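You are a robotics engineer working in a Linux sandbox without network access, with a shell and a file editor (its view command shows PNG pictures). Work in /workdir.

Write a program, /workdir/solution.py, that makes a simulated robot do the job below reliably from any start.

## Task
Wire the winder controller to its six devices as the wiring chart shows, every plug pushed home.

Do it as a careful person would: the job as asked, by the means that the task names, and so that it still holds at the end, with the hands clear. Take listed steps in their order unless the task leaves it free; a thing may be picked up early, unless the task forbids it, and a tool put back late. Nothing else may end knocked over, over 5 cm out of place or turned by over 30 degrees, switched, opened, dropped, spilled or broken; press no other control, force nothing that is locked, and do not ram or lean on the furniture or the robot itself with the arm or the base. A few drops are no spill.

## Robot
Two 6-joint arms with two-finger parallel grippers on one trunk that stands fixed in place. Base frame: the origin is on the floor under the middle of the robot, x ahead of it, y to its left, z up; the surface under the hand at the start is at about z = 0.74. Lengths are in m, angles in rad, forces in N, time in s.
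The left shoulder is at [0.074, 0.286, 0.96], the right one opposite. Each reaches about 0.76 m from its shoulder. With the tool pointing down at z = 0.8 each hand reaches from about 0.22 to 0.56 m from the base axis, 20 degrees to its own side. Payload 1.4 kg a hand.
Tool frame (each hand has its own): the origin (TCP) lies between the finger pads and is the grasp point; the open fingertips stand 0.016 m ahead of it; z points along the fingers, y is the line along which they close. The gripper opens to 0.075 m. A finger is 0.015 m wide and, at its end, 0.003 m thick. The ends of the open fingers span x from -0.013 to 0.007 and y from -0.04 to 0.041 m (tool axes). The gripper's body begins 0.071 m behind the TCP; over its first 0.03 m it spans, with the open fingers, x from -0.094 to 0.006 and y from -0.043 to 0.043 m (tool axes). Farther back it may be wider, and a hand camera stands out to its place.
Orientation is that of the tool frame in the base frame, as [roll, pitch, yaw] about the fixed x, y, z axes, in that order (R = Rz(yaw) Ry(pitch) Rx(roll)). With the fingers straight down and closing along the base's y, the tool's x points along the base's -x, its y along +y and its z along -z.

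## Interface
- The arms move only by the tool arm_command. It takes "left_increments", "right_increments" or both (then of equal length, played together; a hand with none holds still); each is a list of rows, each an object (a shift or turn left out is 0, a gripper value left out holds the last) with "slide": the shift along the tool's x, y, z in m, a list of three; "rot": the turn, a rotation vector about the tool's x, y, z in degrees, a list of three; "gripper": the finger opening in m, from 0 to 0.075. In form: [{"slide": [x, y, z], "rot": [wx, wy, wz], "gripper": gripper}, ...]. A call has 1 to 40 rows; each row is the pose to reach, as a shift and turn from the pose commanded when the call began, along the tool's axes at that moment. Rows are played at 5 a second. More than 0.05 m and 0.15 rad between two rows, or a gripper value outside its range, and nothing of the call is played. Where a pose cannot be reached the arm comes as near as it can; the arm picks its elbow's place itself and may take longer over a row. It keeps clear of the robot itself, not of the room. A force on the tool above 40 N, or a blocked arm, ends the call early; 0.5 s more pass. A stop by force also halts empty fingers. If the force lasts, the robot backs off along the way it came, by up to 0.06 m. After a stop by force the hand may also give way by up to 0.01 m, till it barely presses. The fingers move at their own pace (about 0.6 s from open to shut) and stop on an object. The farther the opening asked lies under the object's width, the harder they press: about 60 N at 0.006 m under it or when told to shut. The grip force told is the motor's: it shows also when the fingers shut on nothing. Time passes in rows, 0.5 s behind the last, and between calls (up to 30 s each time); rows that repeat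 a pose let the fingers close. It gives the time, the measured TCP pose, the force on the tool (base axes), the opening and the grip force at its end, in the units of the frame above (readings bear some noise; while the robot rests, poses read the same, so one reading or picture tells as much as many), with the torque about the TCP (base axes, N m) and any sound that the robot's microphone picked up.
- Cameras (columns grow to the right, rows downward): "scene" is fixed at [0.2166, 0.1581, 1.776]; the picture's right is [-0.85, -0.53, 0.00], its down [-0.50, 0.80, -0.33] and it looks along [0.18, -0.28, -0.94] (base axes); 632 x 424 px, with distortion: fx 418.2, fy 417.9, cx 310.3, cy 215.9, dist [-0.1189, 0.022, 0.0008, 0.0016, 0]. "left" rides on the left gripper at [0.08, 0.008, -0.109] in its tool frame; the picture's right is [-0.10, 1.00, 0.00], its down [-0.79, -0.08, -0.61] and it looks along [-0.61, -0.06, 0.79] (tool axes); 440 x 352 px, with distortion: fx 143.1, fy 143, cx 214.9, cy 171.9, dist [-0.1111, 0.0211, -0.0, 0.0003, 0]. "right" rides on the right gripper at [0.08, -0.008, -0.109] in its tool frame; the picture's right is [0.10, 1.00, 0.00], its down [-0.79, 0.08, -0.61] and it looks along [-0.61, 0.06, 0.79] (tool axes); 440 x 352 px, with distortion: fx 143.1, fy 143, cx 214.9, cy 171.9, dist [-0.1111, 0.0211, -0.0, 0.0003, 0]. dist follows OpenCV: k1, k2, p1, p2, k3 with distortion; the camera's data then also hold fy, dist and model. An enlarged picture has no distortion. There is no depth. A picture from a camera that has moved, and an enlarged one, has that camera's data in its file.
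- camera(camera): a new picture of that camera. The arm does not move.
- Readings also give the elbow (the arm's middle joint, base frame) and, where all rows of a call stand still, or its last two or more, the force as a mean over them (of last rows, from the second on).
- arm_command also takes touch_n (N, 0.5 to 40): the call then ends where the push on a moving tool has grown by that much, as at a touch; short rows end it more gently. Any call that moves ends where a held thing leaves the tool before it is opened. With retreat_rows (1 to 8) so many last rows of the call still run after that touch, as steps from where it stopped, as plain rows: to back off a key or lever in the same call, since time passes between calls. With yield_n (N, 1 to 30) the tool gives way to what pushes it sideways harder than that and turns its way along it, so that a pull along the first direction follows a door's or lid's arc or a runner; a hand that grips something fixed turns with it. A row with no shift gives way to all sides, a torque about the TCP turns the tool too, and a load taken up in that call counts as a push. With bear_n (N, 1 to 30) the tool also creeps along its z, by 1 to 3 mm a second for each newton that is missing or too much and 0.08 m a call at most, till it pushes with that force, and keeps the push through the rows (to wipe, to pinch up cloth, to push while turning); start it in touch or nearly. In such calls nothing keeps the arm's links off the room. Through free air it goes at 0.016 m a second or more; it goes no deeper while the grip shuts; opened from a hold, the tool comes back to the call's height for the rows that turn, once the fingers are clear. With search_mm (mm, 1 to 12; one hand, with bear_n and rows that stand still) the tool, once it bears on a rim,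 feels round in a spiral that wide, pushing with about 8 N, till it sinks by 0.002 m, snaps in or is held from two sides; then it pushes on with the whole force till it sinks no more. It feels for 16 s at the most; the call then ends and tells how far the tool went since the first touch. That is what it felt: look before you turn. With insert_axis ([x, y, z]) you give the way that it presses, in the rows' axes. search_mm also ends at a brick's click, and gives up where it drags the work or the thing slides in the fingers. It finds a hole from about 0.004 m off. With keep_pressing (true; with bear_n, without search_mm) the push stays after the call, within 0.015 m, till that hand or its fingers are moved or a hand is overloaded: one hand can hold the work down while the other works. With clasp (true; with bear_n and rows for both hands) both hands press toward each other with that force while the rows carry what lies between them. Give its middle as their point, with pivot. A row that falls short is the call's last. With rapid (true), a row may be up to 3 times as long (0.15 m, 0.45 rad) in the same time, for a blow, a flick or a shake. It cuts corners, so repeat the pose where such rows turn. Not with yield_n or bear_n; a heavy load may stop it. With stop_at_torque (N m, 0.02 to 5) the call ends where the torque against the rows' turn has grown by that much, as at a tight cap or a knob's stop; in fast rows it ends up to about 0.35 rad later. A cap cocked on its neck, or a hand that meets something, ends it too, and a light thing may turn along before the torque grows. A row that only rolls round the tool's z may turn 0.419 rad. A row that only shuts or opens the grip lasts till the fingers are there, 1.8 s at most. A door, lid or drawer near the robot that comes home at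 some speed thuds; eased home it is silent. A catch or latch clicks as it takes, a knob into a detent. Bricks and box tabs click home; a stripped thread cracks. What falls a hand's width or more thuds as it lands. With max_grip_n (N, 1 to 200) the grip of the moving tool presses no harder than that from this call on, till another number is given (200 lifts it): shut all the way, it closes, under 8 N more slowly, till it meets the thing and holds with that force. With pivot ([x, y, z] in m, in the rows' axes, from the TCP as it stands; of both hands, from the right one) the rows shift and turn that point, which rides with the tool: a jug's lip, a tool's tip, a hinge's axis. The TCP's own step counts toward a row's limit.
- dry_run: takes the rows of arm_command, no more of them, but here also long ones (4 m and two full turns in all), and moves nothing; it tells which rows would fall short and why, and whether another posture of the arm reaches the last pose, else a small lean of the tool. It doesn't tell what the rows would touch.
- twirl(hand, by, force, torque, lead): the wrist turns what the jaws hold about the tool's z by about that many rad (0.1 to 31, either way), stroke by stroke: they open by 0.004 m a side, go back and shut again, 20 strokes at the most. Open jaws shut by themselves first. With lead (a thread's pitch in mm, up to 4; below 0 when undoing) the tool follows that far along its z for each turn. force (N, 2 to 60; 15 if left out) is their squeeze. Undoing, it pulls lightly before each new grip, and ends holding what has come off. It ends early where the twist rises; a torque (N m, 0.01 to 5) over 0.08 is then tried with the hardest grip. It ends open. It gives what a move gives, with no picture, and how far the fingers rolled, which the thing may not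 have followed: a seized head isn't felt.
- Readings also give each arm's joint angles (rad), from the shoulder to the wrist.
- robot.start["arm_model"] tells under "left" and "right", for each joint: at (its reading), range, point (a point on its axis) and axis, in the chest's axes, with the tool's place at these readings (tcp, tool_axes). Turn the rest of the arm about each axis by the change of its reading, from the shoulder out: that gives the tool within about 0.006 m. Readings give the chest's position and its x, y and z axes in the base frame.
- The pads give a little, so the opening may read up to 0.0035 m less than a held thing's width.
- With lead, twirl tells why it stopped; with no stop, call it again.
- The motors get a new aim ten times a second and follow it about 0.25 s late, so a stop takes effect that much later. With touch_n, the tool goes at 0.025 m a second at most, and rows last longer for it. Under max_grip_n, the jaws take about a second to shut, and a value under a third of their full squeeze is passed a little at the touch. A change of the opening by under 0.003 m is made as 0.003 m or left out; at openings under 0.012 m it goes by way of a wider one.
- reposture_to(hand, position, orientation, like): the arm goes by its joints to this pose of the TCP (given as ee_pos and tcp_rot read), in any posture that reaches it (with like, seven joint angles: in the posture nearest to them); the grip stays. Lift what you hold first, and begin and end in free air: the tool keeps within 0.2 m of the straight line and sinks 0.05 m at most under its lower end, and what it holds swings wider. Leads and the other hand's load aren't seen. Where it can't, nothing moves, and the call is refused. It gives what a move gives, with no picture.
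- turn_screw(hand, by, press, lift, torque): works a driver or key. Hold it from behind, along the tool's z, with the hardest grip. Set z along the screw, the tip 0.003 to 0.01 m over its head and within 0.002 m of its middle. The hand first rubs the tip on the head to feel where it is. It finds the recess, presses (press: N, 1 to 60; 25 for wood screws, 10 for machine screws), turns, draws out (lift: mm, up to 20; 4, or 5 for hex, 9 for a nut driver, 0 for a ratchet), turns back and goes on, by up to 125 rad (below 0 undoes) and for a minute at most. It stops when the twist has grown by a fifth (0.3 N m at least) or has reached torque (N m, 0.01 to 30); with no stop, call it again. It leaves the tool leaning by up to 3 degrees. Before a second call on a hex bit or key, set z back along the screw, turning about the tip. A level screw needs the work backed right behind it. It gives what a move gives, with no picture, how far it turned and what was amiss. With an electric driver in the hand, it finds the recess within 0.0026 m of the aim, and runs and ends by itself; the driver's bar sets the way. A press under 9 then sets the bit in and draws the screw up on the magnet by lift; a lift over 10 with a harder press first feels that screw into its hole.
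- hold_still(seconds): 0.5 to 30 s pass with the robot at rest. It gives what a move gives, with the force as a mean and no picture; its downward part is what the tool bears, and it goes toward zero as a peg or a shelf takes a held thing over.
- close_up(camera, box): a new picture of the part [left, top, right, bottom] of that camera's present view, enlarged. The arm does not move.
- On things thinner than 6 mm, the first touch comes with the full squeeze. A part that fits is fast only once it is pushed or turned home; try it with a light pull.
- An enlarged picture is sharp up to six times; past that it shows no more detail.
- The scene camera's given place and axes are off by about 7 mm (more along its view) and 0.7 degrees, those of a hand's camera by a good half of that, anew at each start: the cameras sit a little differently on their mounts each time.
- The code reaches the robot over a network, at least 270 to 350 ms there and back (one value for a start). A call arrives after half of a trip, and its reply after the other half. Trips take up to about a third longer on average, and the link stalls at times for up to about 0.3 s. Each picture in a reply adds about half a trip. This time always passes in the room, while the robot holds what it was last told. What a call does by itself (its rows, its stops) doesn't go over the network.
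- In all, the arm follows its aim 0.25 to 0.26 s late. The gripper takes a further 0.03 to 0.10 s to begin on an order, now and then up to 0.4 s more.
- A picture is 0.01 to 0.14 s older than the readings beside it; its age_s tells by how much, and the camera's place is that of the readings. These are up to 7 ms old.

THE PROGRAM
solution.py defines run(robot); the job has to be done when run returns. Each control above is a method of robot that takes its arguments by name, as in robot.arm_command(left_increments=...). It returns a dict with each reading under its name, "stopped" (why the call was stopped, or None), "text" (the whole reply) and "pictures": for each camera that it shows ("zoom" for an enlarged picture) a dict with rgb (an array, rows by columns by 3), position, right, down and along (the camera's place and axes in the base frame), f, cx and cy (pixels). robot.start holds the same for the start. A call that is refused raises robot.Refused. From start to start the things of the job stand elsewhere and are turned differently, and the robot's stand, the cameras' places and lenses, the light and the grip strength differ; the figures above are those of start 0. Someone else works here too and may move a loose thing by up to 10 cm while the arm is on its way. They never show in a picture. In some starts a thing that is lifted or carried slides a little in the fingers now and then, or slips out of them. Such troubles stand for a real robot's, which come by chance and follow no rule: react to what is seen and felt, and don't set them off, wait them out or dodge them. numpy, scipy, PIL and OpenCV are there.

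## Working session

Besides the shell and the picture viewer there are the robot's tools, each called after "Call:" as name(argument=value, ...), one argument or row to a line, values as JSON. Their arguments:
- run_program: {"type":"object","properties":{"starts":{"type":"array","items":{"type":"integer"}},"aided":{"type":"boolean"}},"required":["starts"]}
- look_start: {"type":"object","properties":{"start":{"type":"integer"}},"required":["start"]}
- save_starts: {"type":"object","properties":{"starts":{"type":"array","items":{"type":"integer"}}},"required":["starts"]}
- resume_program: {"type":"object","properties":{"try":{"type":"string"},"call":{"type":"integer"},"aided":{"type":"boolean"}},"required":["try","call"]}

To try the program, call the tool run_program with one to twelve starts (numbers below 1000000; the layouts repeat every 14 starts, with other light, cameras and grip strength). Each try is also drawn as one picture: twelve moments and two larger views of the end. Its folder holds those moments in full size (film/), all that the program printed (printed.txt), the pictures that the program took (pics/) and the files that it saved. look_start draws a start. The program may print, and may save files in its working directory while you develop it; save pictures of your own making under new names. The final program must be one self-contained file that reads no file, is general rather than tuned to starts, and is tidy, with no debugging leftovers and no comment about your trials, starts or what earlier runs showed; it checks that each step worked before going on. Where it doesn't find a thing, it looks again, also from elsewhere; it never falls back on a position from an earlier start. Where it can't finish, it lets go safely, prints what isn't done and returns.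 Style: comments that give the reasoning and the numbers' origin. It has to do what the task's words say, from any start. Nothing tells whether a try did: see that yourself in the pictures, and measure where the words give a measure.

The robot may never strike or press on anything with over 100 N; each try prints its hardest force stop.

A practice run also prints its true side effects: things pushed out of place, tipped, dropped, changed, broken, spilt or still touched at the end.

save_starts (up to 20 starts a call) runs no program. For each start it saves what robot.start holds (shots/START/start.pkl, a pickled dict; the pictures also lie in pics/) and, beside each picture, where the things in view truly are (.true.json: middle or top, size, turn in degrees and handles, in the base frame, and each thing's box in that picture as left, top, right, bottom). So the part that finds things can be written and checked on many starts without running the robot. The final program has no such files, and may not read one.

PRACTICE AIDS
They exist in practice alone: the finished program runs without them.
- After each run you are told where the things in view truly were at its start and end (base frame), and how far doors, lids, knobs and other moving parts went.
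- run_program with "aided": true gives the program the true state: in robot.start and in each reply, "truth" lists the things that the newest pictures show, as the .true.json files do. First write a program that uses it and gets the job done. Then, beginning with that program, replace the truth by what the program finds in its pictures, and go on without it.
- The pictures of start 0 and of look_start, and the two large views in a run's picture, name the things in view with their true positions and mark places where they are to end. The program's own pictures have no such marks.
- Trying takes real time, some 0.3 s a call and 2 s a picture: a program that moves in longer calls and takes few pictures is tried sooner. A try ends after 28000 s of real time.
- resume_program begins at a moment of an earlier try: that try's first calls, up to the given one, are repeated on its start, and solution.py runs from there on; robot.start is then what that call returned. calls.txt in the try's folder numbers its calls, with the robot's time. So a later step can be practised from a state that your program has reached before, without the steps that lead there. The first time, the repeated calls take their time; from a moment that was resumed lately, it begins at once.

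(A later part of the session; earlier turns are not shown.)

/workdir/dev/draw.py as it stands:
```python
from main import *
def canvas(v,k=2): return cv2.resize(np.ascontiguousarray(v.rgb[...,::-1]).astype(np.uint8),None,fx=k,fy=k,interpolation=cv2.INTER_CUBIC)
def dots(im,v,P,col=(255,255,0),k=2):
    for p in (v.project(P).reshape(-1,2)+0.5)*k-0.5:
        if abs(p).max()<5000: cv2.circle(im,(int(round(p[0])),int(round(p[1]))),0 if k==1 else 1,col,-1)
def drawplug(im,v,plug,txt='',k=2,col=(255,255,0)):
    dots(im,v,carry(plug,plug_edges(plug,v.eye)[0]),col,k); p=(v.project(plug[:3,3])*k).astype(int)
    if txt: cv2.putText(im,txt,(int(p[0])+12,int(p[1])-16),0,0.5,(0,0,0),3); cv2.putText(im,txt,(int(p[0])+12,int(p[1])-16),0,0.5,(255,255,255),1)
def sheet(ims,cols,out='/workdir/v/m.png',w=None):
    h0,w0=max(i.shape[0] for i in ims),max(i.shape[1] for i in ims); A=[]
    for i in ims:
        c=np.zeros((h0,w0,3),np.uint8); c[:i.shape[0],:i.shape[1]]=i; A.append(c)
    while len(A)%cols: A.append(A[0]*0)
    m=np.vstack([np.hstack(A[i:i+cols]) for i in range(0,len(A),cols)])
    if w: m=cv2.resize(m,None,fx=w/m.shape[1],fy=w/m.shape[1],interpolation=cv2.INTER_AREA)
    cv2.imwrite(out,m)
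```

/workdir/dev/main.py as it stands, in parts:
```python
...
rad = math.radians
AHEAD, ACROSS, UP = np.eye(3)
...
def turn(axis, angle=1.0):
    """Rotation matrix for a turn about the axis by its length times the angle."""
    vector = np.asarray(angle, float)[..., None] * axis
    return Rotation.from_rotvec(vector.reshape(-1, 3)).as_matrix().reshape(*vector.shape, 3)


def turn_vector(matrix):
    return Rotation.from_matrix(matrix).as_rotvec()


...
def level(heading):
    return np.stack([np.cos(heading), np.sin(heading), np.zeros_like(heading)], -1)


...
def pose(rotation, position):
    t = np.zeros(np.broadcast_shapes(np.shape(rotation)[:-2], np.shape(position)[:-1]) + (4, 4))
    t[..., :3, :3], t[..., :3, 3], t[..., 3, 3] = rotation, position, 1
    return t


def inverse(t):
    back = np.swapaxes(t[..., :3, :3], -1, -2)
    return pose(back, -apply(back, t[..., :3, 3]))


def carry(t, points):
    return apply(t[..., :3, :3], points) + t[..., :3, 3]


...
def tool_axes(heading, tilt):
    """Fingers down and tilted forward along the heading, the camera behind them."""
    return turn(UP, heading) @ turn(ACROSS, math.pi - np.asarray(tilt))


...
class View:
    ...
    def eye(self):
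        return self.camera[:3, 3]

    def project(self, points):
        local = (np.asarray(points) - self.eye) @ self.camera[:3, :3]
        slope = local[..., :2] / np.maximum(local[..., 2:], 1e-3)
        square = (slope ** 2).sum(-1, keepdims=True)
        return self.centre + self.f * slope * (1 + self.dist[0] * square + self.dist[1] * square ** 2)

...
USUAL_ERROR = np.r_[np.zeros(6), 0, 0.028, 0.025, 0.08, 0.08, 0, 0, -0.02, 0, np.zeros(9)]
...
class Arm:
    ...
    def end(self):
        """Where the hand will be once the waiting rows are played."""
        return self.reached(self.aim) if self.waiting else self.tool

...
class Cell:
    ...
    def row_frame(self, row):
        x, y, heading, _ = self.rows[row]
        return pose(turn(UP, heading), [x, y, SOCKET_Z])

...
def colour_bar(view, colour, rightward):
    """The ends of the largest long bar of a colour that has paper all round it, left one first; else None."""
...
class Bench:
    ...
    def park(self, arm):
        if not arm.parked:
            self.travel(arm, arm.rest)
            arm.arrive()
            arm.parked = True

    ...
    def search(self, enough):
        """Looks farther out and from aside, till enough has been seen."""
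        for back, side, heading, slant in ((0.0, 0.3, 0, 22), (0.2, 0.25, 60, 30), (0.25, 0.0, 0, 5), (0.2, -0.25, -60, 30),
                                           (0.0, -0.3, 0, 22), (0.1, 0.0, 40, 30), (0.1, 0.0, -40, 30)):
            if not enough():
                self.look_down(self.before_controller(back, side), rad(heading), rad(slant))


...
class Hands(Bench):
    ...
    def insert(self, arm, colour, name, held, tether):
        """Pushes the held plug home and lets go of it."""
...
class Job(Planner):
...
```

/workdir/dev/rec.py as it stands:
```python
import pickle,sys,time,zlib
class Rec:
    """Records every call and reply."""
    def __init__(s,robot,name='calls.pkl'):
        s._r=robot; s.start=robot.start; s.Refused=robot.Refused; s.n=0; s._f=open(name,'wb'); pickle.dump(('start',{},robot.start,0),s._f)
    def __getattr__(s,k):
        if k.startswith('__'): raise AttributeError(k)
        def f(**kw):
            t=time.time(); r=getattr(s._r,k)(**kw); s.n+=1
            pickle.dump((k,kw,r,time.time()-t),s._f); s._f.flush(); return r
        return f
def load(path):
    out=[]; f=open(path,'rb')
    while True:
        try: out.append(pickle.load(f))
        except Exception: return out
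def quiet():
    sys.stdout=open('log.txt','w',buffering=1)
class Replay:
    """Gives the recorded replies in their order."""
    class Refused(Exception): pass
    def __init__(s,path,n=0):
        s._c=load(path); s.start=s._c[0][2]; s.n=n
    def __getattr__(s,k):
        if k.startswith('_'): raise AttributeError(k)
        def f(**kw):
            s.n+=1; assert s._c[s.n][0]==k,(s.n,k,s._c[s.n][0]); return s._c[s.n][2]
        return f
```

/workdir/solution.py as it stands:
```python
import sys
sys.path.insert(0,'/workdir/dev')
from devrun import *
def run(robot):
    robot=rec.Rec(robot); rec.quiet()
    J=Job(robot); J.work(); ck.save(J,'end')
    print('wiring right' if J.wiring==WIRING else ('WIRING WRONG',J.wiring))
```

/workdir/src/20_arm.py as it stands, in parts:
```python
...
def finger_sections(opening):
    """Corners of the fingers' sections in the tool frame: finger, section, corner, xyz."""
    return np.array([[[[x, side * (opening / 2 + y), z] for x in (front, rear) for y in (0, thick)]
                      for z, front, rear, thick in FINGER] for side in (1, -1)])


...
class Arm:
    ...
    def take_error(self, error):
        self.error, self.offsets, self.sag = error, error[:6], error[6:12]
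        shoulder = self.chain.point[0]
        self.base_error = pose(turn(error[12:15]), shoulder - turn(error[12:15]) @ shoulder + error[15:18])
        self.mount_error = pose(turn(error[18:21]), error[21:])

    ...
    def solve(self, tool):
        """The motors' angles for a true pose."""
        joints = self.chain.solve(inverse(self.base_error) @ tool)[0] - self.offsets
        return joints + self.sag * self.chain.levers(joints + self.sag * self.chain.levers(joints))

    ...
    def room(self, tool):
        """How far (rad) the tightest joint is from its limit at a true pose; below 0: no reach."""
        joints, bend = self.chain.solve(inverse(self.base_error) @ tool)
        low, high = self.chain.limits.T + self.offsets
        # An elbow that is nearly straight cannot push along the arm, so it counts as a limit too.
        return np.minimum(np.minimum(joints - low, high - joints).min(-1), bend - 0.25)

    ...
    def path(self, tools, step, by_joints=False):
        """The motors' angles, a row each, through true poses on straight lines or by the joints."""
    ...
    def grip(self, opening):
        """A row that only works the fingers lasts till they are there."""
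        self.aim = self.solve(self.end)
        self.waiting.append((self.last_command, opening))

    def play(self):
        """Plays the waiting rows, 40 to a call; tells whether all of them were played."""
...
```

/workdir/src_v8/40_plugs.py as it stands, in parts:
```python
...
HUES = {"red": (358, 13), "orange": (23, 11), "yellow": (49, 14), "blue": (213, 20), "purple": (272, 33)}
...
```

View /workdir/v/m.png

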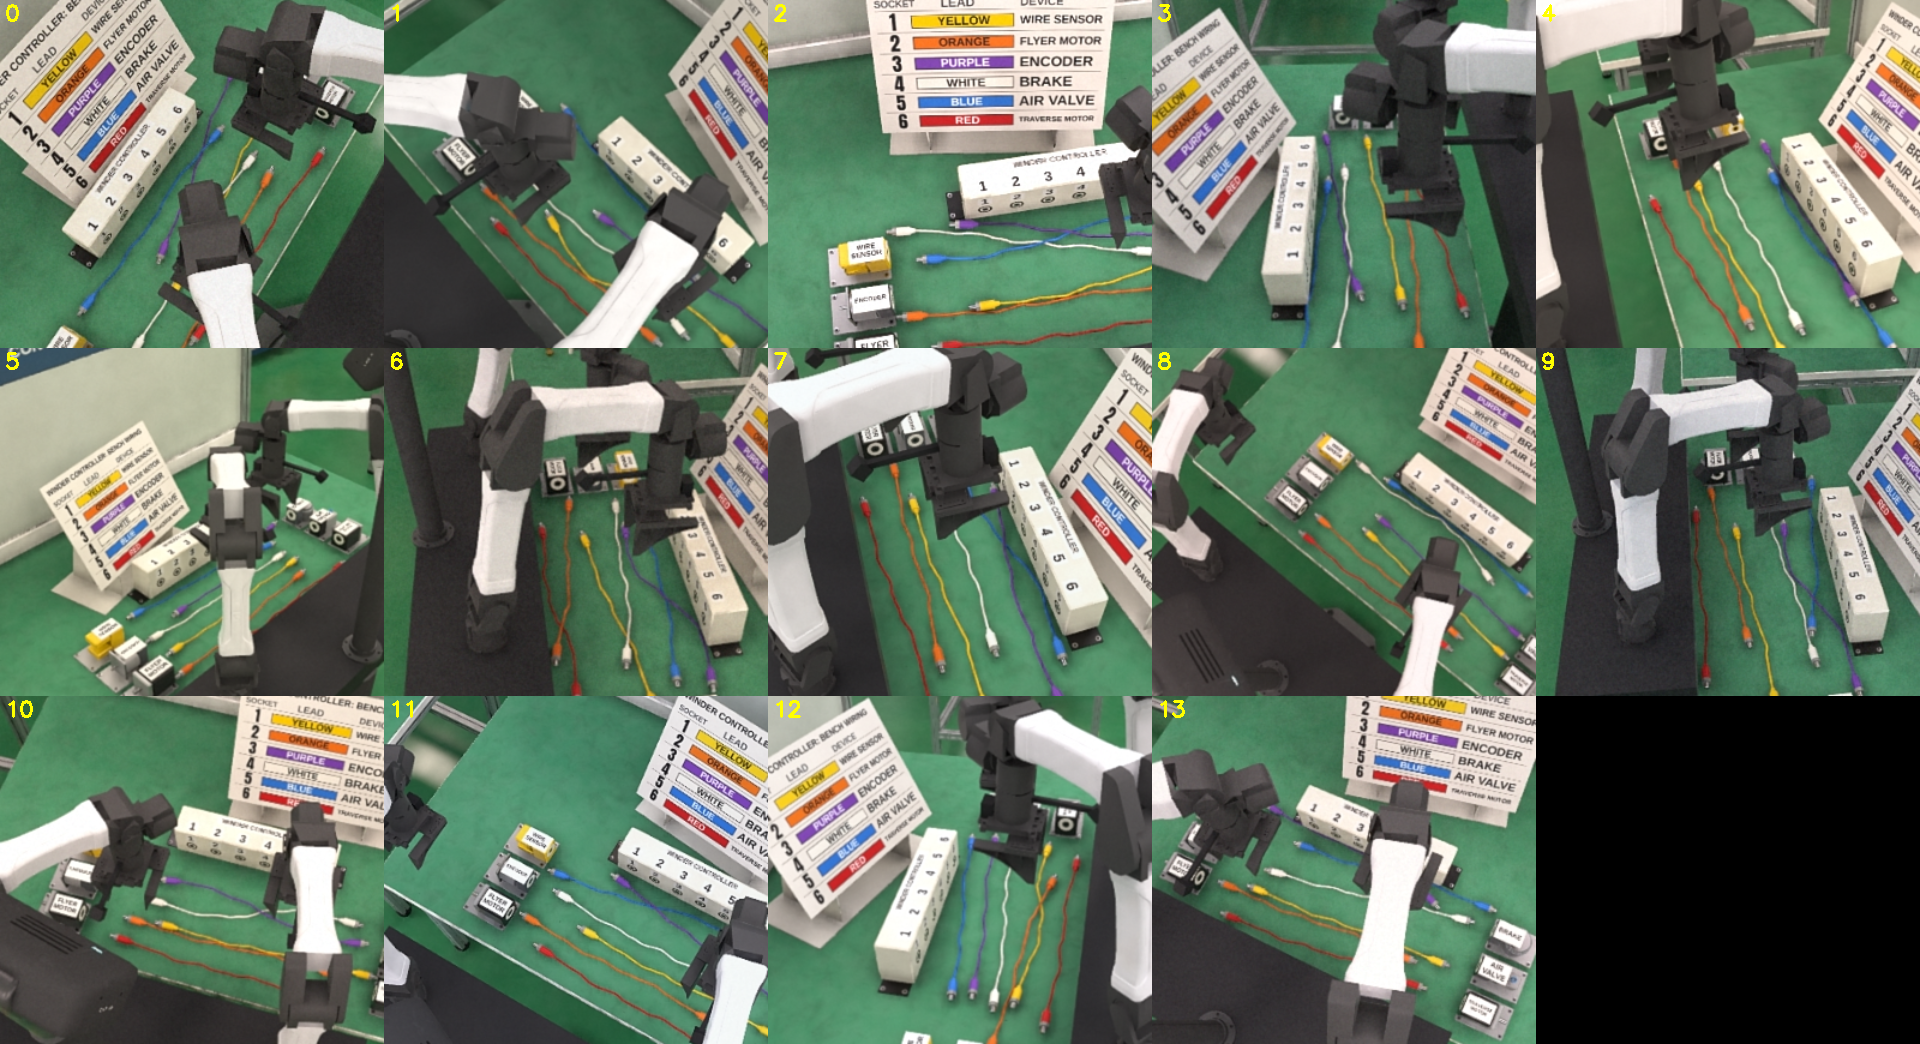

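```bash
cd /workdir/dev; cat > t78.py <<'EOF'
from devrun import *
import pickle,showv,ck
V=rec.load('/workdir/runs/034_start103/views.pkl')
J=ck.load('/workdir/runs/034_start103/end.ck',rec.Replay('/workdir/runs/034_start103/calls.pkl',0))
C=J.cell.row_frame('controller'); 
rays={}
for i in (0,2,5,9,12,16,19):
    tag,v,k=showv.mk(V[i]); place=carry(C,[0.2,0.1,0.1])
    rightward=v.project(place-0.01*ACROSS)-v.project(place)
    for c in HUES:
        e=colour_bar(v,c,rightward)
        if e is not None:
            for j in (0,1): rays.setdefault((c,j),[]).append((v.eye,v.rays(e[j])@v.camera[:3,:3].T))
for key,R in rays.items():
    A=sum(np.eye(3)-np.outer(d,d) for e,d in R); b=sum((np.eye(3)-np.outer(d,d))@e for e,d in R)
    if len(R)>2: print(key,len(R),np.round(carry(inverse(C),np.linalg.solve(A,b)),3))
EOF
python t78.py; sed -n 1,60p ../src/40_plugs.py
```

```text
('red', 0) 4 [0.074 0.246 0.067]
('red', 1) 4 [0.115 0.075 0.068]
('orange', 0) 7 [0.147 0.261 0.201]
('orange', 1) 7 [0.189 0.091 0.201]
('blue', 0) 7 [0.091 0.247 0.101]
('blue', 1) 7 [0.133 0.079 0.102]
('purple', 0) 7 [0.129 0.256 0.167]
('purple', 1) 7 [0.17  0.088 0.168]
('yellow', 0) 6 [0.161 0.263 0.235]
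('yellow', 1) 6 [0.205 0.096 0.235]
# ---- Plugs in pictures -------------------------------------------------------------------
# Hue and half its range, in degrees; the bench is green, at about 140.
HUES = {"red": (358, 13), "orange": (23, 11), "yellow": (49, 14), "blue": (213, 20), "purple": (272, 33)}
COLOURS = [*HUES, "white"]
# The plug's radius along its axis, the cord included, for telling what it hides.
PROFILE = np.array([(-0.05, CORD_RADIUS + 0.001), (TAIL, CONE_RADII[0]), (BARREL_REAR - 1e-5, CONE_RADII[1]),
                    (BARREL_REAR, BARREL_RADIUS), (BARREL_FRONT, BARREL_RADIUS), (BARREL_FRONT + 1e-5, NUT_RADIUS),
                    (NUT_FRONT, NUT_RADIUS), (NUT_FRONT + 1e-5, PIN_RADIUS), (PIN_TIP, PIN_RADIUS)])


def colour_masks(rgb):
    """Which pixels have each lead's colour, and which the grey of metal or the bench's green."""
    hue, saturation, value = cv2.split(cv2.cvtColor(cv2.GaussianBlur(rgb, (0, 0), 0.8) / 255, cv2.COLOR_RGB2HSV))
    masks = {name: (np.abs((hue - middle + 180) % 360 - 180) < half) & (saturation > 0.3) & (value > 0.15)
             for name, (middle, half) in HUES.items()}
    masks["bench"] = (np.abs(hue - 140) < 30) & (saturation > 0.3)
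    bench = np.median(value[masks["bench"]]) if masks["bench"].any() else 0.5
    masks["grey"] = (saturation < 0.3) & (value > 0.5 * bench)
    masks["white"] = (saturation < 0.22) & (value > 1.2 * bench)
    return masks


def hull_mask(view, solids, margin=0):
    """The pixels covered by convex solids, each given by its corners."""
    mask = np.zeros(view.rgb.shape[:2], np.uint8)
    for corners in solids:
        if (carry(inverse(view.camera), corners)[:, 2] > 0.02).all():
            cv2.fillConvexPoly(mask, cv2.convexHull(np.round(view.project(corners)).astype(np.int32)), 1)
    return cv2.dilate(mask, np.ones((2 * margin + 1,) * 2)) > 0


def finger_mask(view, margin=2):
    sections = carry(view.tool, finger_sections(view.width))
    return hull_mask(view, np.concatenate([sections[:, 1:], sections[:, :-1]], 2).reshape(-1, 8, 3), margin)


def pick_pixels(view, mask, pixels, outside=False):
    rows, columns = (np.clip(np.round(pixels[..., k]).astype(int), 0, mask.shape[1 - k] - 1) for k in (1, 0))
    return np.where(view.inside(pixels), mask[rows, columns], outside)


def facing(plug, eye):
    """The plug's frame, rolled so that its z points toward the eye."""
    axis = plug[..., :3, 0]
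    across = unit(np.cross(eye - plug[..., :3, 3], axis))
    return pose(np.stack([axis, across, np.cross(axis, across)], -1), plug[..., :3, 3])


def surface(along, radius, angles):
    """Points round the axis in a facing frame; angle 0 faces the eye."""
    along, radius, angles = np.broadcast_arrays(np.reshape(along, (-1, 1)), np.reshape(radius, (-1, 1)), angles)
    return np.stack([along, radius * np.sin(angles), radius * np.cos(angles)], -1).reshape(-1, 3)


PROBES = {"barrel": surface([-0.015, -0.01, -0.005, 0, 0.005], BARREL_RADIUS, np.radians([-50, 0, 50])),
          "cone": surface([-0.031, -0.026, -0.022], [CORD_RADIUS, 0.004, 0.005], [0.0]),
          "nut": surface([0.0105, 0.014], NUT_RADIUS, np.radians([-45, 0, 45])),
          "pin": surface([0.02, 0.025], PIN_RADIUS, [0.0]),
          "beside": surface([-0.027, -0.014, -0.005, 0.004], [0.0095, 0.011, 0.011, 0.011], np.radians([-90, 90]))}
```

```bash
cd /workdir; grep -l dry_run dev/*.py runs/*/solution.py | head; python - <<'EOF'
import json,glob
for k in range(14):
    seen={}
    for f in glob.glob(f'/workdir/shots/{k}/pics/*.true.json'):
        for t in json.load(open(f)):
            if t['name'] in('red lead','orange lead'): seen[t['name']]=sorted({tuple(c[:2]) for c in t['corners']}),t['centre'][:2]
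    print(k,seen)
EOF
grep -h -i "trunk\|itself" runs/*/log.txt runs/*/printed.txt | cut -c1-260 | sort | uniq -c | sort -rn | head -20
```

```text
runs/006_start0/solution.py
runs/006_start8/solution.py
runs/021_start0/solution.py
runs/022_start0/solution.pyTraceback (most recent call last):
  File "<stdin>", line 6, in <module>
TypeError: string indices must be integers, not 'str'
```

```bash
cd /workdir; python dev/showv.py runs/034_start121/views.pkl 2 1,2,53,54
```

```text
(no output)
```

View /workdir/v/m.png

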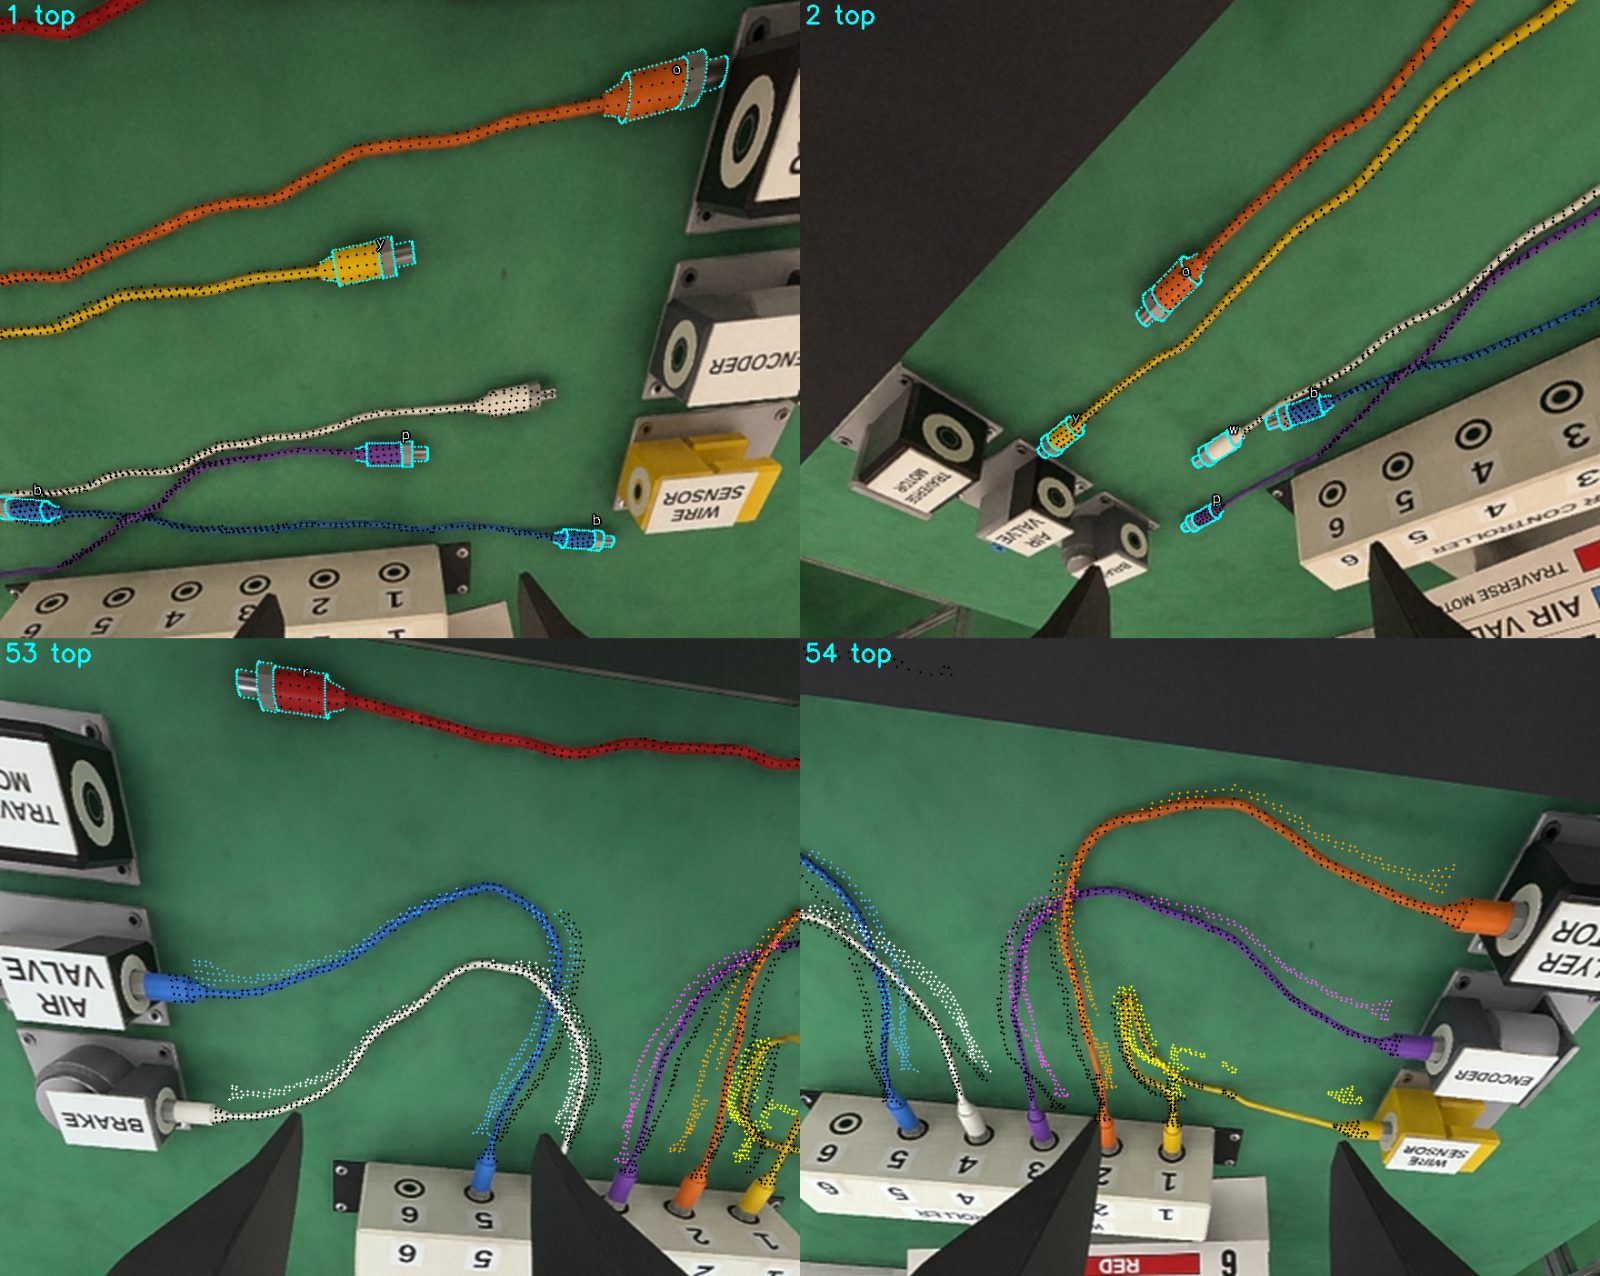

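```bash
cd /workdir; cat runs/022_start0/solution.py | head -60; head -c 3000 runs/022_start0/printed.txt; python - <<'EOF'
import json,glob
for k in range(14):
    seen={}
    for f in glob.glob(f'/workdir/shots/{k}/pics/*.true.json'):
        T=json.load(open(f)); T=T if isinstance(T,list) else T['things']
        for t in T:
            if t['name'] in('red lead','orange lead'): seen[t['name']]=sorted({tuple(c[:2]) for c in t['corners']}),t['centre'][:2]
    print(k,seen)
EOF
```

```text
import sys,time
sys.path.insert(0,'/workdir/dev')
from devrun import *
def run(robot):
    robot=rec.Rec(robot); rec.quiet()
    J=Job(robot); J.park(J.left); out=[]
    def probe(arm,tilt,heading,y,z,roll=0):
        xs=np.arange(0.42,0.03,-0.01)
        tools=pose(turn(level(rad(heading)),rad(roll))@tool_axes(rad(heading),rad(tilt)),[[xx,y,z] for xx in xs])
        ok=arm.room(inverse(inverse(arm.base_error))@tools)>0.0
        if not ok.any(): return
        first=ok.argmax(); tools=tools[first:]; ok=ok[first:]; tools=tools[:ok.argmin() if not ok.all() else None]
        steps=inverse(arm.command)@tools
        try: r=robot.dry_run(**{arm.side+'_increments':[{'slide':t[:3,3].tolist(),'rot':np.degrees(turn_vector(t[:3,:3])).tolist()} for t in steps]})['text']
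        except robot.Refused as e: r='REFUSED '+str(e)
        out.append((arm.side,tools,r)); pickle.dump(out,open('probe.pkl','wb'))
        print(arm.side,tilt,heading,y,z,roll,'x0',round(tools[0,0,3],2),'x1',round(tools[-1,0,3],2),r[r.find('(row'):][:110] if '(row' in r else r[:100])
    a=J.right
    for tilt in (0,20,35,45):
        for z in (0.75,0.8,0.88): probe(a,tilt,0,-0.1,z)
    for y in (-0.45,-0.3,-0.2,0.05,0.15):
        for heading in (-90,-45,0,45,90): probe(a,35,heading,y,0.75)
    for y in (-0.3,-0.05):
        for heading in (-135,-90,90,135): probe(a,5,heading,y,0.75)
    for z in (0.95,1.05,1.15):
        for tilt in (10,40): probe(a,tilt,0,-0.05,z)
0 {'orange lead': ([(0.322, 0.185), (0.361, -0.227)], [0.342, -0.021]), 'red lead': ([(0.293, -0.33), (0.31, 0.084)], [0.302, -0.123])}
1 {'orange lead': ([(0.285, 0.16), (0.323, -0.252)], [0.304, -0.046]), 'red lead': ([(0.251, 0.081), (0.27, -0.333)], [0.261, -0.126])}
2 {'orange lead': ([(0.277, -0.229), (0.296, 0.185)], [0.286, -0.022]), 'red lead': ([(0.209, -0.283), (0.233, 0.13)], [0.221, -0.077])}
3 {'orange lead': ([(0.315, -0.206), (0.326, 0.207)], [0.321, 0.0]), 'red lead': ([(0.244, 0.126), (0.305, -0.283)], [0.275, -0.079])}
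4 {'orange lead': ([(0.359, 0.18), (0.368, -0.234)], [0.364, -0.027]), 'red lead': ([(0.285, 0.05), (0.343, -0.359)], [0.314, -0.155])}
5 {'orange lead': ([(0.27, 0.227), (0.29, -0.187)], [0.28, 0.02]), 'red lead': ([(0.233, -0.296), (0.245, 0.118)], [0.239, -0.089])}
6 {'orange lead': ([(0.183, -0.238), (0.253, 0.169)], [0.223, -0.036]), 'red lead': ([(0.183, 0.076), (0.205, -0.334)], [0.189, -0.129])}
7 {'orange lead': ([(0.252, -0.241), (0.265, 0.173)], [0.258, -0.034]), 'red lead': ([(0.188, 0.082), (0.217, -0.331)], [0.203, -0.124])}
8 {'orange lead': ([(0.337, -0.254), (0.349, 0.16)], [0.343, -0.047]), 'red lead': ([(0.288, 0.162), (0.294, -0.252)], [0.291, -0.045])}
9 {'orange lead': ([(0.22, 0.183), (0.263, -0.229)], [0.242, -0.023]), 'red lead': ([(0.176, 0.101), (0.177, -0.313)], [0.177, -0.106])}
10 {'orange lead': ([(0.312, -0.314), (0.313, 0.1)], [0.313, -0.107]), 'red lead': ([(0.243, -0.299), (0.259, 0.114)], [0.252, -0.093])}
11 {'orange lead': ([(0.348, -0.238), (0.352, 0.176)], [0.35, -0.031]), 'red lead': ([(0.287, -0.307), (0.303, 0.107)], [0.295, -0.1])}
12 {'orange lead': ([(0.251, -0.178), (0.297, 0.234)], [0.279, 0.027]), 'red lead': ([(0.198, -0.257), (0.211, 0.156)], [0.205, -0.051])}
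13 {'orange lead': ([(0.253, 0.155), (0.275, -0.258)], [0.264, -0.052]), 'red lead': ([(0.189, 0.109), (0.226, -0.303)], [0.207, -0.097])}
```

```bash
cd /workdir; cat runs/022_start0/log.txt | cut -c1-200; grep -n "red" runs/032_start119/log.txt | grep -v rank | head; grep -n "red" runs/034_start104/log.txt | head -20
```

```text
right 0 0 -0.1 0.75 0 x0 0.42 x1 0.04 (row 18: the arm would meet the robot's body; short by 0.003 m and 0.0 rad; no clear posture reaches the last 
right 0 0 -0.1 0.8 0 x0 0.42 x1 0.04 (row 27: the arm would meet the robot's body; short by 0.011 m and 0.0 rad; no clear posture reaches the last 
right 0 0 -0.1 0.88 0 x0 0.42 x1 0.04 every row is in reach
right 20 0 -0.1 0.75 0 x0 0.42 x1 0.04 (row 14: the arm would meet the robot's body; short by 0.013 m and 0.0 rad; no clear posture reaches the last 
right 20 0 -0.1 0.8 0 x0 0.42 x1 0.04 (row 25: the arm would meet the robot's body; short by 0.012 m and 0.0 rad; no clear posture reaches the last 
right 20 0 -0.1 0.88 0 x0 0.42 x1 0.04 every row is in reach
right 35 0 -0.1 0.75 0 x0 0.42 x1 0.04 (row 12: the arm would meet the robot's body; short by 0.008 m and 0.0 rad; no clear posture reaches the last 
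right 35 0 -0.1 0.8 0 x0 0.42 x1 0.04 (row 12: the arm would meet the robot's body; short by 0.009 m and 0.0 rad; no clear posture reaches the last 
right 35 0 -0.1 0.88 0 x0 0.42 x1 0.04 (row 36: the arm would meet the robot's body; short by 0.013 m and 0.0 rad; no clear posture reaches the last 
right 45 0 -0.1 0.75 0 x0 0.42 x1 0.08 (row 14: the arm would meet the robot's body; short by 0.012 m and 0.0 rad; no clear posture reaches the last 
right 45 0 -0.1 0.8 0 x0 0.42 x1 0.08 (row 11: the arm would meet the robot's body; short by 0.004 m and 0.0 rad; no clear posture reaches the last 
right 45 0 -0.1 0.88 0 x0 0.42 x1 0.08 (row 33: the arm would meet the robot's body; short by 0.009 m and 0.0 rad; no clear posture reaches the last 
right 35 -90 -0.45 0.75 0 x0 0.42 x1 0.16 (row 21: the arm would meet the robot's body; short by 0.007 m and 0.0 rad; no clear posture reaches the last 
right 35 -45 -0.45 0.75 0 x0 0.42 x1 0.21 (row 15: the arm would meet the robot's body; short by 0.006 m and 0.0 rad; no clear posture reaches the last 
right 35 0 -0.45 0.75 0 x0 0.42 x1 0.06 (row 22: the arm would meet the robot's body; short by 0.005 m and 0.0 rad; no clear posture reaches the last 
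right 35 45 -0.45 0.75 0 x0 0.42 x1 0.18 (row 20: the arm would meet the robot's body; short by 0.005 m and 0.0 rad; no clear posture reaches the last 
right 35 -90 -0.3 0.75 0 x0 0.42 x1 0.2 (row 21: the arm would meet the robot's body; short by 0.007 m and 0.0 rad; no clear posture reaches the last 
right 35 -45 -0.3 0.75 0 x0 0.42 x1 0.22 (row 15: the arm would meet the robot's body; short by 0.006 m and 0.0 rad; no clear posture reaches the last 
right 35 0 -0.3 0.75 0 x0 0.42 x1 0.27 (row 12: the arm would meet the robot's body; short by 0.009 m and 0.0 rad; no clear posture reaches the last 
right 35 45 -0.3 0.75 0 x0 0.42 x1 0.22 (row 17: the arm would meet the robot's body; short by 0.013 m and 0.0 rad; no clear posture reaches the last 
right 35 90 -0.3 0.75 0 x0 0.42 x1 0.2 (row 21: the arm would meet the robot's body; short by 0.007 m and 0.0 rad; no clear posture reaches the last 
right 35 -45 -0.2 0.75 0 x0 0.42 x1 0.16 (row 15: the arm would meet the robot's body; short by 0.006 m and 0.0 rad; no clear posture reaches the last 
right 35 0 -0.2 0.75 0 x0 0.42 x1 0.21 (row 12: the arm would meet the robot's body; short by 0.008 m and 0.0 rad; no clear posture reaches the last 
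right 35 45 -0.2 0.75 0 x0 0.42 x1 0.24 (row 17: the arm would meet the robot's body; short by 0.013 m and 0.0 rad; no clear posture reaches the last 
right 35 90 -0.2 0.75 0 x0 0.42 x1 0.18 (row 21: the arm would meet the robot's body; short by 0.007 m and 0.0 rad; no clear posture reaches the last 
right 35 -45 0.05 0.75 0 x0 0.42 x1 0.26 (row 15: the arm would meet the robot's body; short by 0.007 m and 0.0 rad; no clear posture reaches the last 
right 35 0 0.05 0.75 0 x0 0.42 x1 0.04 (row 12: the arm would meet the robot's body; short by 0.008 m and 0.0 rad; no clear posture reaches the last 
right 35 45 0.05 0.75 0 x0 0.42 x1 0.04 (row 17: the arm would meet the robot's body; short by 0.013 m and 0.0 rad; no clear posture reaches the last 
right 35 90 0.05 0.75 0 x0 0.42 x1 0.04 (row 21: the arm would meet the robot's body; short by 0.007 m and 0.0 rad; no clear posture reaches the last 
right 35 0 0.15 0.75 0 x0 0.42 x1 0.04 (row 12: the arm would meet the robot's body; short by 0.007 m and 0.0 rad; no clear posture reaches the last 
right 35 45 0.15 0.75 0 x0 0.42 x1 0.04 (row 17: the arm would meet the robot's body; short by 0.012 m and 0.0 rad; no clear posture reaches the last 
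right 35 90 0.15 0.75 0 x0 0.42 x1 0.04 (row 21: the arm would meet the robot's body; short by 0.007 m and 0.0 rad; no clear posture reaches the last 
right 5 -90 -0.3 0.75 0 x0 0.42 x1 0.16 (row 21: the arm would meet the robot's body; short by 0.007 m and 0.0 rad; no clear posture reaches the last 
right 5 90 -0.3 0.75 0 x0 0.42 x1 0.16 (row 21: the arm would meet the robot's body; short by 0.007 m and 0.0 rad; no clear posture reaches the last 
right 5 90 -0.05 0.75 0 x0 0.42 x1 0.04 (row 21: the arm would meet the robot's body; short by 0.007 m and 0.0 rad; no clear posture reaches the last 
right 5 135 -0.05 0.75 0 x0 0.42 x1 0.04 (row 17: the arm would meet the robot's body; short by 0.01 m and 0.0 rad; no clear posture reaches the last p
right 10 0 -0.05 0.95 0 x0 0.42 x1 0.04 every row is in reach
right 40 0 -0.05 0.95 0 x0 0.42 x1 0.04 (row 34: the arm would meet the robot's body; short by 0.004 m and 0.0 rad; no clear posture reaches the last 
right 10 0 -0.05 1.05 0 x0 0.27 x1 0.18 every row is in reach
right 40 0 -0.05 1.05 0 x0 0.42 x1 0.14 every row is in reach
right 40 0 -0.05 1.15 0 x0 0.38 x1 0.31 every row is in reach
3:chart ['yellow', 'orange', 'purple', 'white', 'blue', 'red'] [0.74 0.9  0.67 0.7  0.85 0.75] 1.0
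266:Connection red right cost 14.7 [ 29. -22.   0.] False ('right', 2) [ 0.219 -0.357] -86 spot [0.3988 0.0395 0.7483] None t 717.4
279:   seen {'red': [([0.371, -0.03, 0.747], 23)]}
280:Connection red right cost 9.8 [35.  0.  0.] False ('right', 2) [ 0.232 -0.425] -90 spot [0.2936 0.0001 0.7483] ('right', 2) t 761.1
293:   seen {'red': [([0.318, -0.03, 0.748], 16)]}
294:Connection red right cost 24.9 [ 29. -15.  24.] False ('controller', 5) [ 0.318 -0.03 ] 16 spot None None t 808.4
320:Trouble: the red plug did not go home
325:   seen {'red': [([0.424, -0.238, 0.746], -24)]}
326:Connection red right cost 4.7 [35.  8. 12.] False ('controller', 5) [ 0.424 -0.238] -24 spot None None t 893.0
4:chart ['yellow', 'orange', 'purple', 'white', 'blue', 'red'] [0.84 0.89 0.93 0.89 0.86 0.52] 1.0
8:    red rank 14.0 outlook 44.8 None
28:    red rank 10.0 outlook 32.0 None
48:    red rank 10.0 outlook 32.9 None
72:    red rank 10.0 outlook 32.8 None
90:    red rank 10.0 outlook 34.4 None
106:    red rank 10.0 outlook 34.8 None
124:    red rank 10.0 outlook 32.8 None
139:    red rank 10.0 outlook 33.8 None
178:    red rank 10.0 outlook 27.1 None
194:    red rank 10.0 outlook 31.3 None
208:    red rank 10.0 outlook 30.4 None
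243:    red rank 10.0 outlook 27.3 None
264:    red rank 10.0 outlook 26.2 None
279:    red rank 10.0 outlook 26.0 None
296:    red rank 10.0 outlook 26.0 None
311:    red rank 10.0 outlook 26.0 None
335:    red rank 10.0 outlook 26.0 None
336:    red rank 20.0 outlook 26.0 None
341:    red rank 20.0 outlook 26.0 None
```

```bash
cd /workdir; cat > solution.py <<'EOF'
import sys,time,re
sys.path.insert(0,'/workdir/dev')
from devrun import *
def run(robot):
    robot=rec.Rec(robot); rec.quiet()
    J=Job(robot); J.park(J.left); J.park(J.right); out=[]
    for a in J.arms:
        a.grip(0.013); a.play(); a.take_error(0*USUAL_ERROR)
    def probe(heading,tilt,roll,z=None,axis=0):
        R=turn(level(rad(heading)),rad(roll))@tool_axes(rad(heading),rad(tilt))
        if z is None: z=0.7405-(finger_sections(0.013)[:,0].reshape(-1,3)@R.T)[:,2].min()
        xs=np.arange(0.27,0.1,-0.01)
        best=None
        for arm in J.arms:
            for y in np.arange(-0.36,0.2,0.04):
                tools=pose(R,[[xx,y,z] for xx in xs]); r=arm.room(tools[:14]).min()
                if best is None or r>best[0]: best=(r,arm,y,tools)
        r,arm,y,tools=best
        if r<0.03: print(heading,tilt,roll,'no reach',round(r,2)); return
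        steps=inverse(arm.command)@tools
        t0=time.time()
        try: txt=robot.dry_run(**{arm.side+'_increments':[{'slide':t[:3,3].tolist(),'rot':np.degrees(turn_vector(t[:3,:3])).tolist()} for t in steps]})['text']
        except robot.Refused as e: txt='REFUSED '+str(e)
        m=re.search(r'\(row (\d+): ([^;]*); short by ([0-9.]+) m and ([0-9.]+) rad',txt)
        xmin=xs[int(m[1])-1]+float(m[3]) if m else None
        out.append((heading,tilt,roll,arm.side,y,z,R,xmin,m and m[2],txt)); pickle.dump(out,open('probe.pkl','wb'))
        print(heading,tilt,roll,arm.side,round(y,2),round(z,3),'room',round(r,2),'xmin',xmin and round(xmin,3),m and (m[1],m[2],m[4]),round(time.time()-t0,1), txt[:300] if len(out)<2 else '')
    for heading in (0,20,35,50,65,90,-35,-50,-90,135,180):
        for tilt in (-35,-25,-12,0,20,35):
            probe(heading,tilt,0)
    for heading in (90,65,50,115):
        for tilt in (-30,-15,0,15,35):
            for roll in (12,24,36): probe(heading,tilt,roll)
    for z in np.arange(0.74,0.9,0.01): probe(0,-20,0,z)
    for z in np.arange(0.76,0.9,0.01): probe(90,0,0,z)
    for z in np.arange(0.76,0.8,0.01): probe(0,0,0,z)
    for t in (45,50,55): probe(180,t,0)
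EOF
```

```text
(no output)
```

Call:
run_program(
  starts=[121],
)

```text
start 121: the program ran to its end; ended at 67 s after 165 calls; force stops 0; side effects: none; picture: runs/035_start121/film.png
truly, at the start (base frame, m): orange lead middle [0.242, -0.023, 0.743]; orange plug middle [0.217, 0.21, 0.748], turned 6.0 degrees; orange plug middle [0.266, -0.255, 0.748], turned -174.0 degrees; purple lead middle [0.42, -0.168, 0.744]; purple plug middle [0.384, 0.058, 0.748], turned -5.0 degrees; purple plug middle [0.464, -0.393, 0.748], turned -178.0 degrees; yellow lead middle [0.287, -0.176, 0.743]; yellow plug middle [0.269, 0.057, 0.748], turned 4.0 degrees; yellow plug middle [0.304, -0.41, 0.748], turned -176.0 degrees; red lead middle [0.177, -0.106, 0.743]; red plug middle [0.176, 0.128, 0.748], turned 0.0 degrees; red plug middle [0.177, -0.34, 0.748], turned -180.0 degrees; blue lead middle [0.443, -0.011, 0.743]; blue plug middle [0.478, 0.22, 0.748], turned -8.0 degrees; blue plug middle [0.401, -0.241, 0.748], turned 170.0 degrees; white lead middle [0.373, -0.084, 0.743]
truly, at the end (base frame, m): orange lead middle [0.242, -0.023, 0.743]; orange plug middle [0.217, 0.21, 0.748], turned 6.0 degrees; orange plug middle [0.266, -0.255, 0.748], turned -174.0 degrees; purple lead middle [0.42, -0.168, 0.744]; purple plug middle [0.384, 0.058, 0.748], turned -5.0 degrees; purple plug middle [0.464, -0.393, 0.748], turned -178.0 degrees; yellow lead middle [0.287, -0.176, 0.743]; yellow plug middle [0.269, 0.057, 0.748], turned 4.0 degrees; yellow plug middle [0.304, -0.41, 0.748], turned -176.0 degrees; red lead middle [0.177, -0.106, 0.743]; red plug middle [0.176, 0.128, 0.748], turned 0.0 degrees; red plug middle [0.177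, -0.34, 0.748], turned -180.0 degrees; blue lead middle [0.443, -0.011, 0.743]; blue plug middle [0.478, 0.22, 0.748], turned -8.0 degrees; blue plug middle [0.401, -0.241, 0.748], turned 170.0 degrees; white lead middle [0.373, -0.084, 0.743]
```

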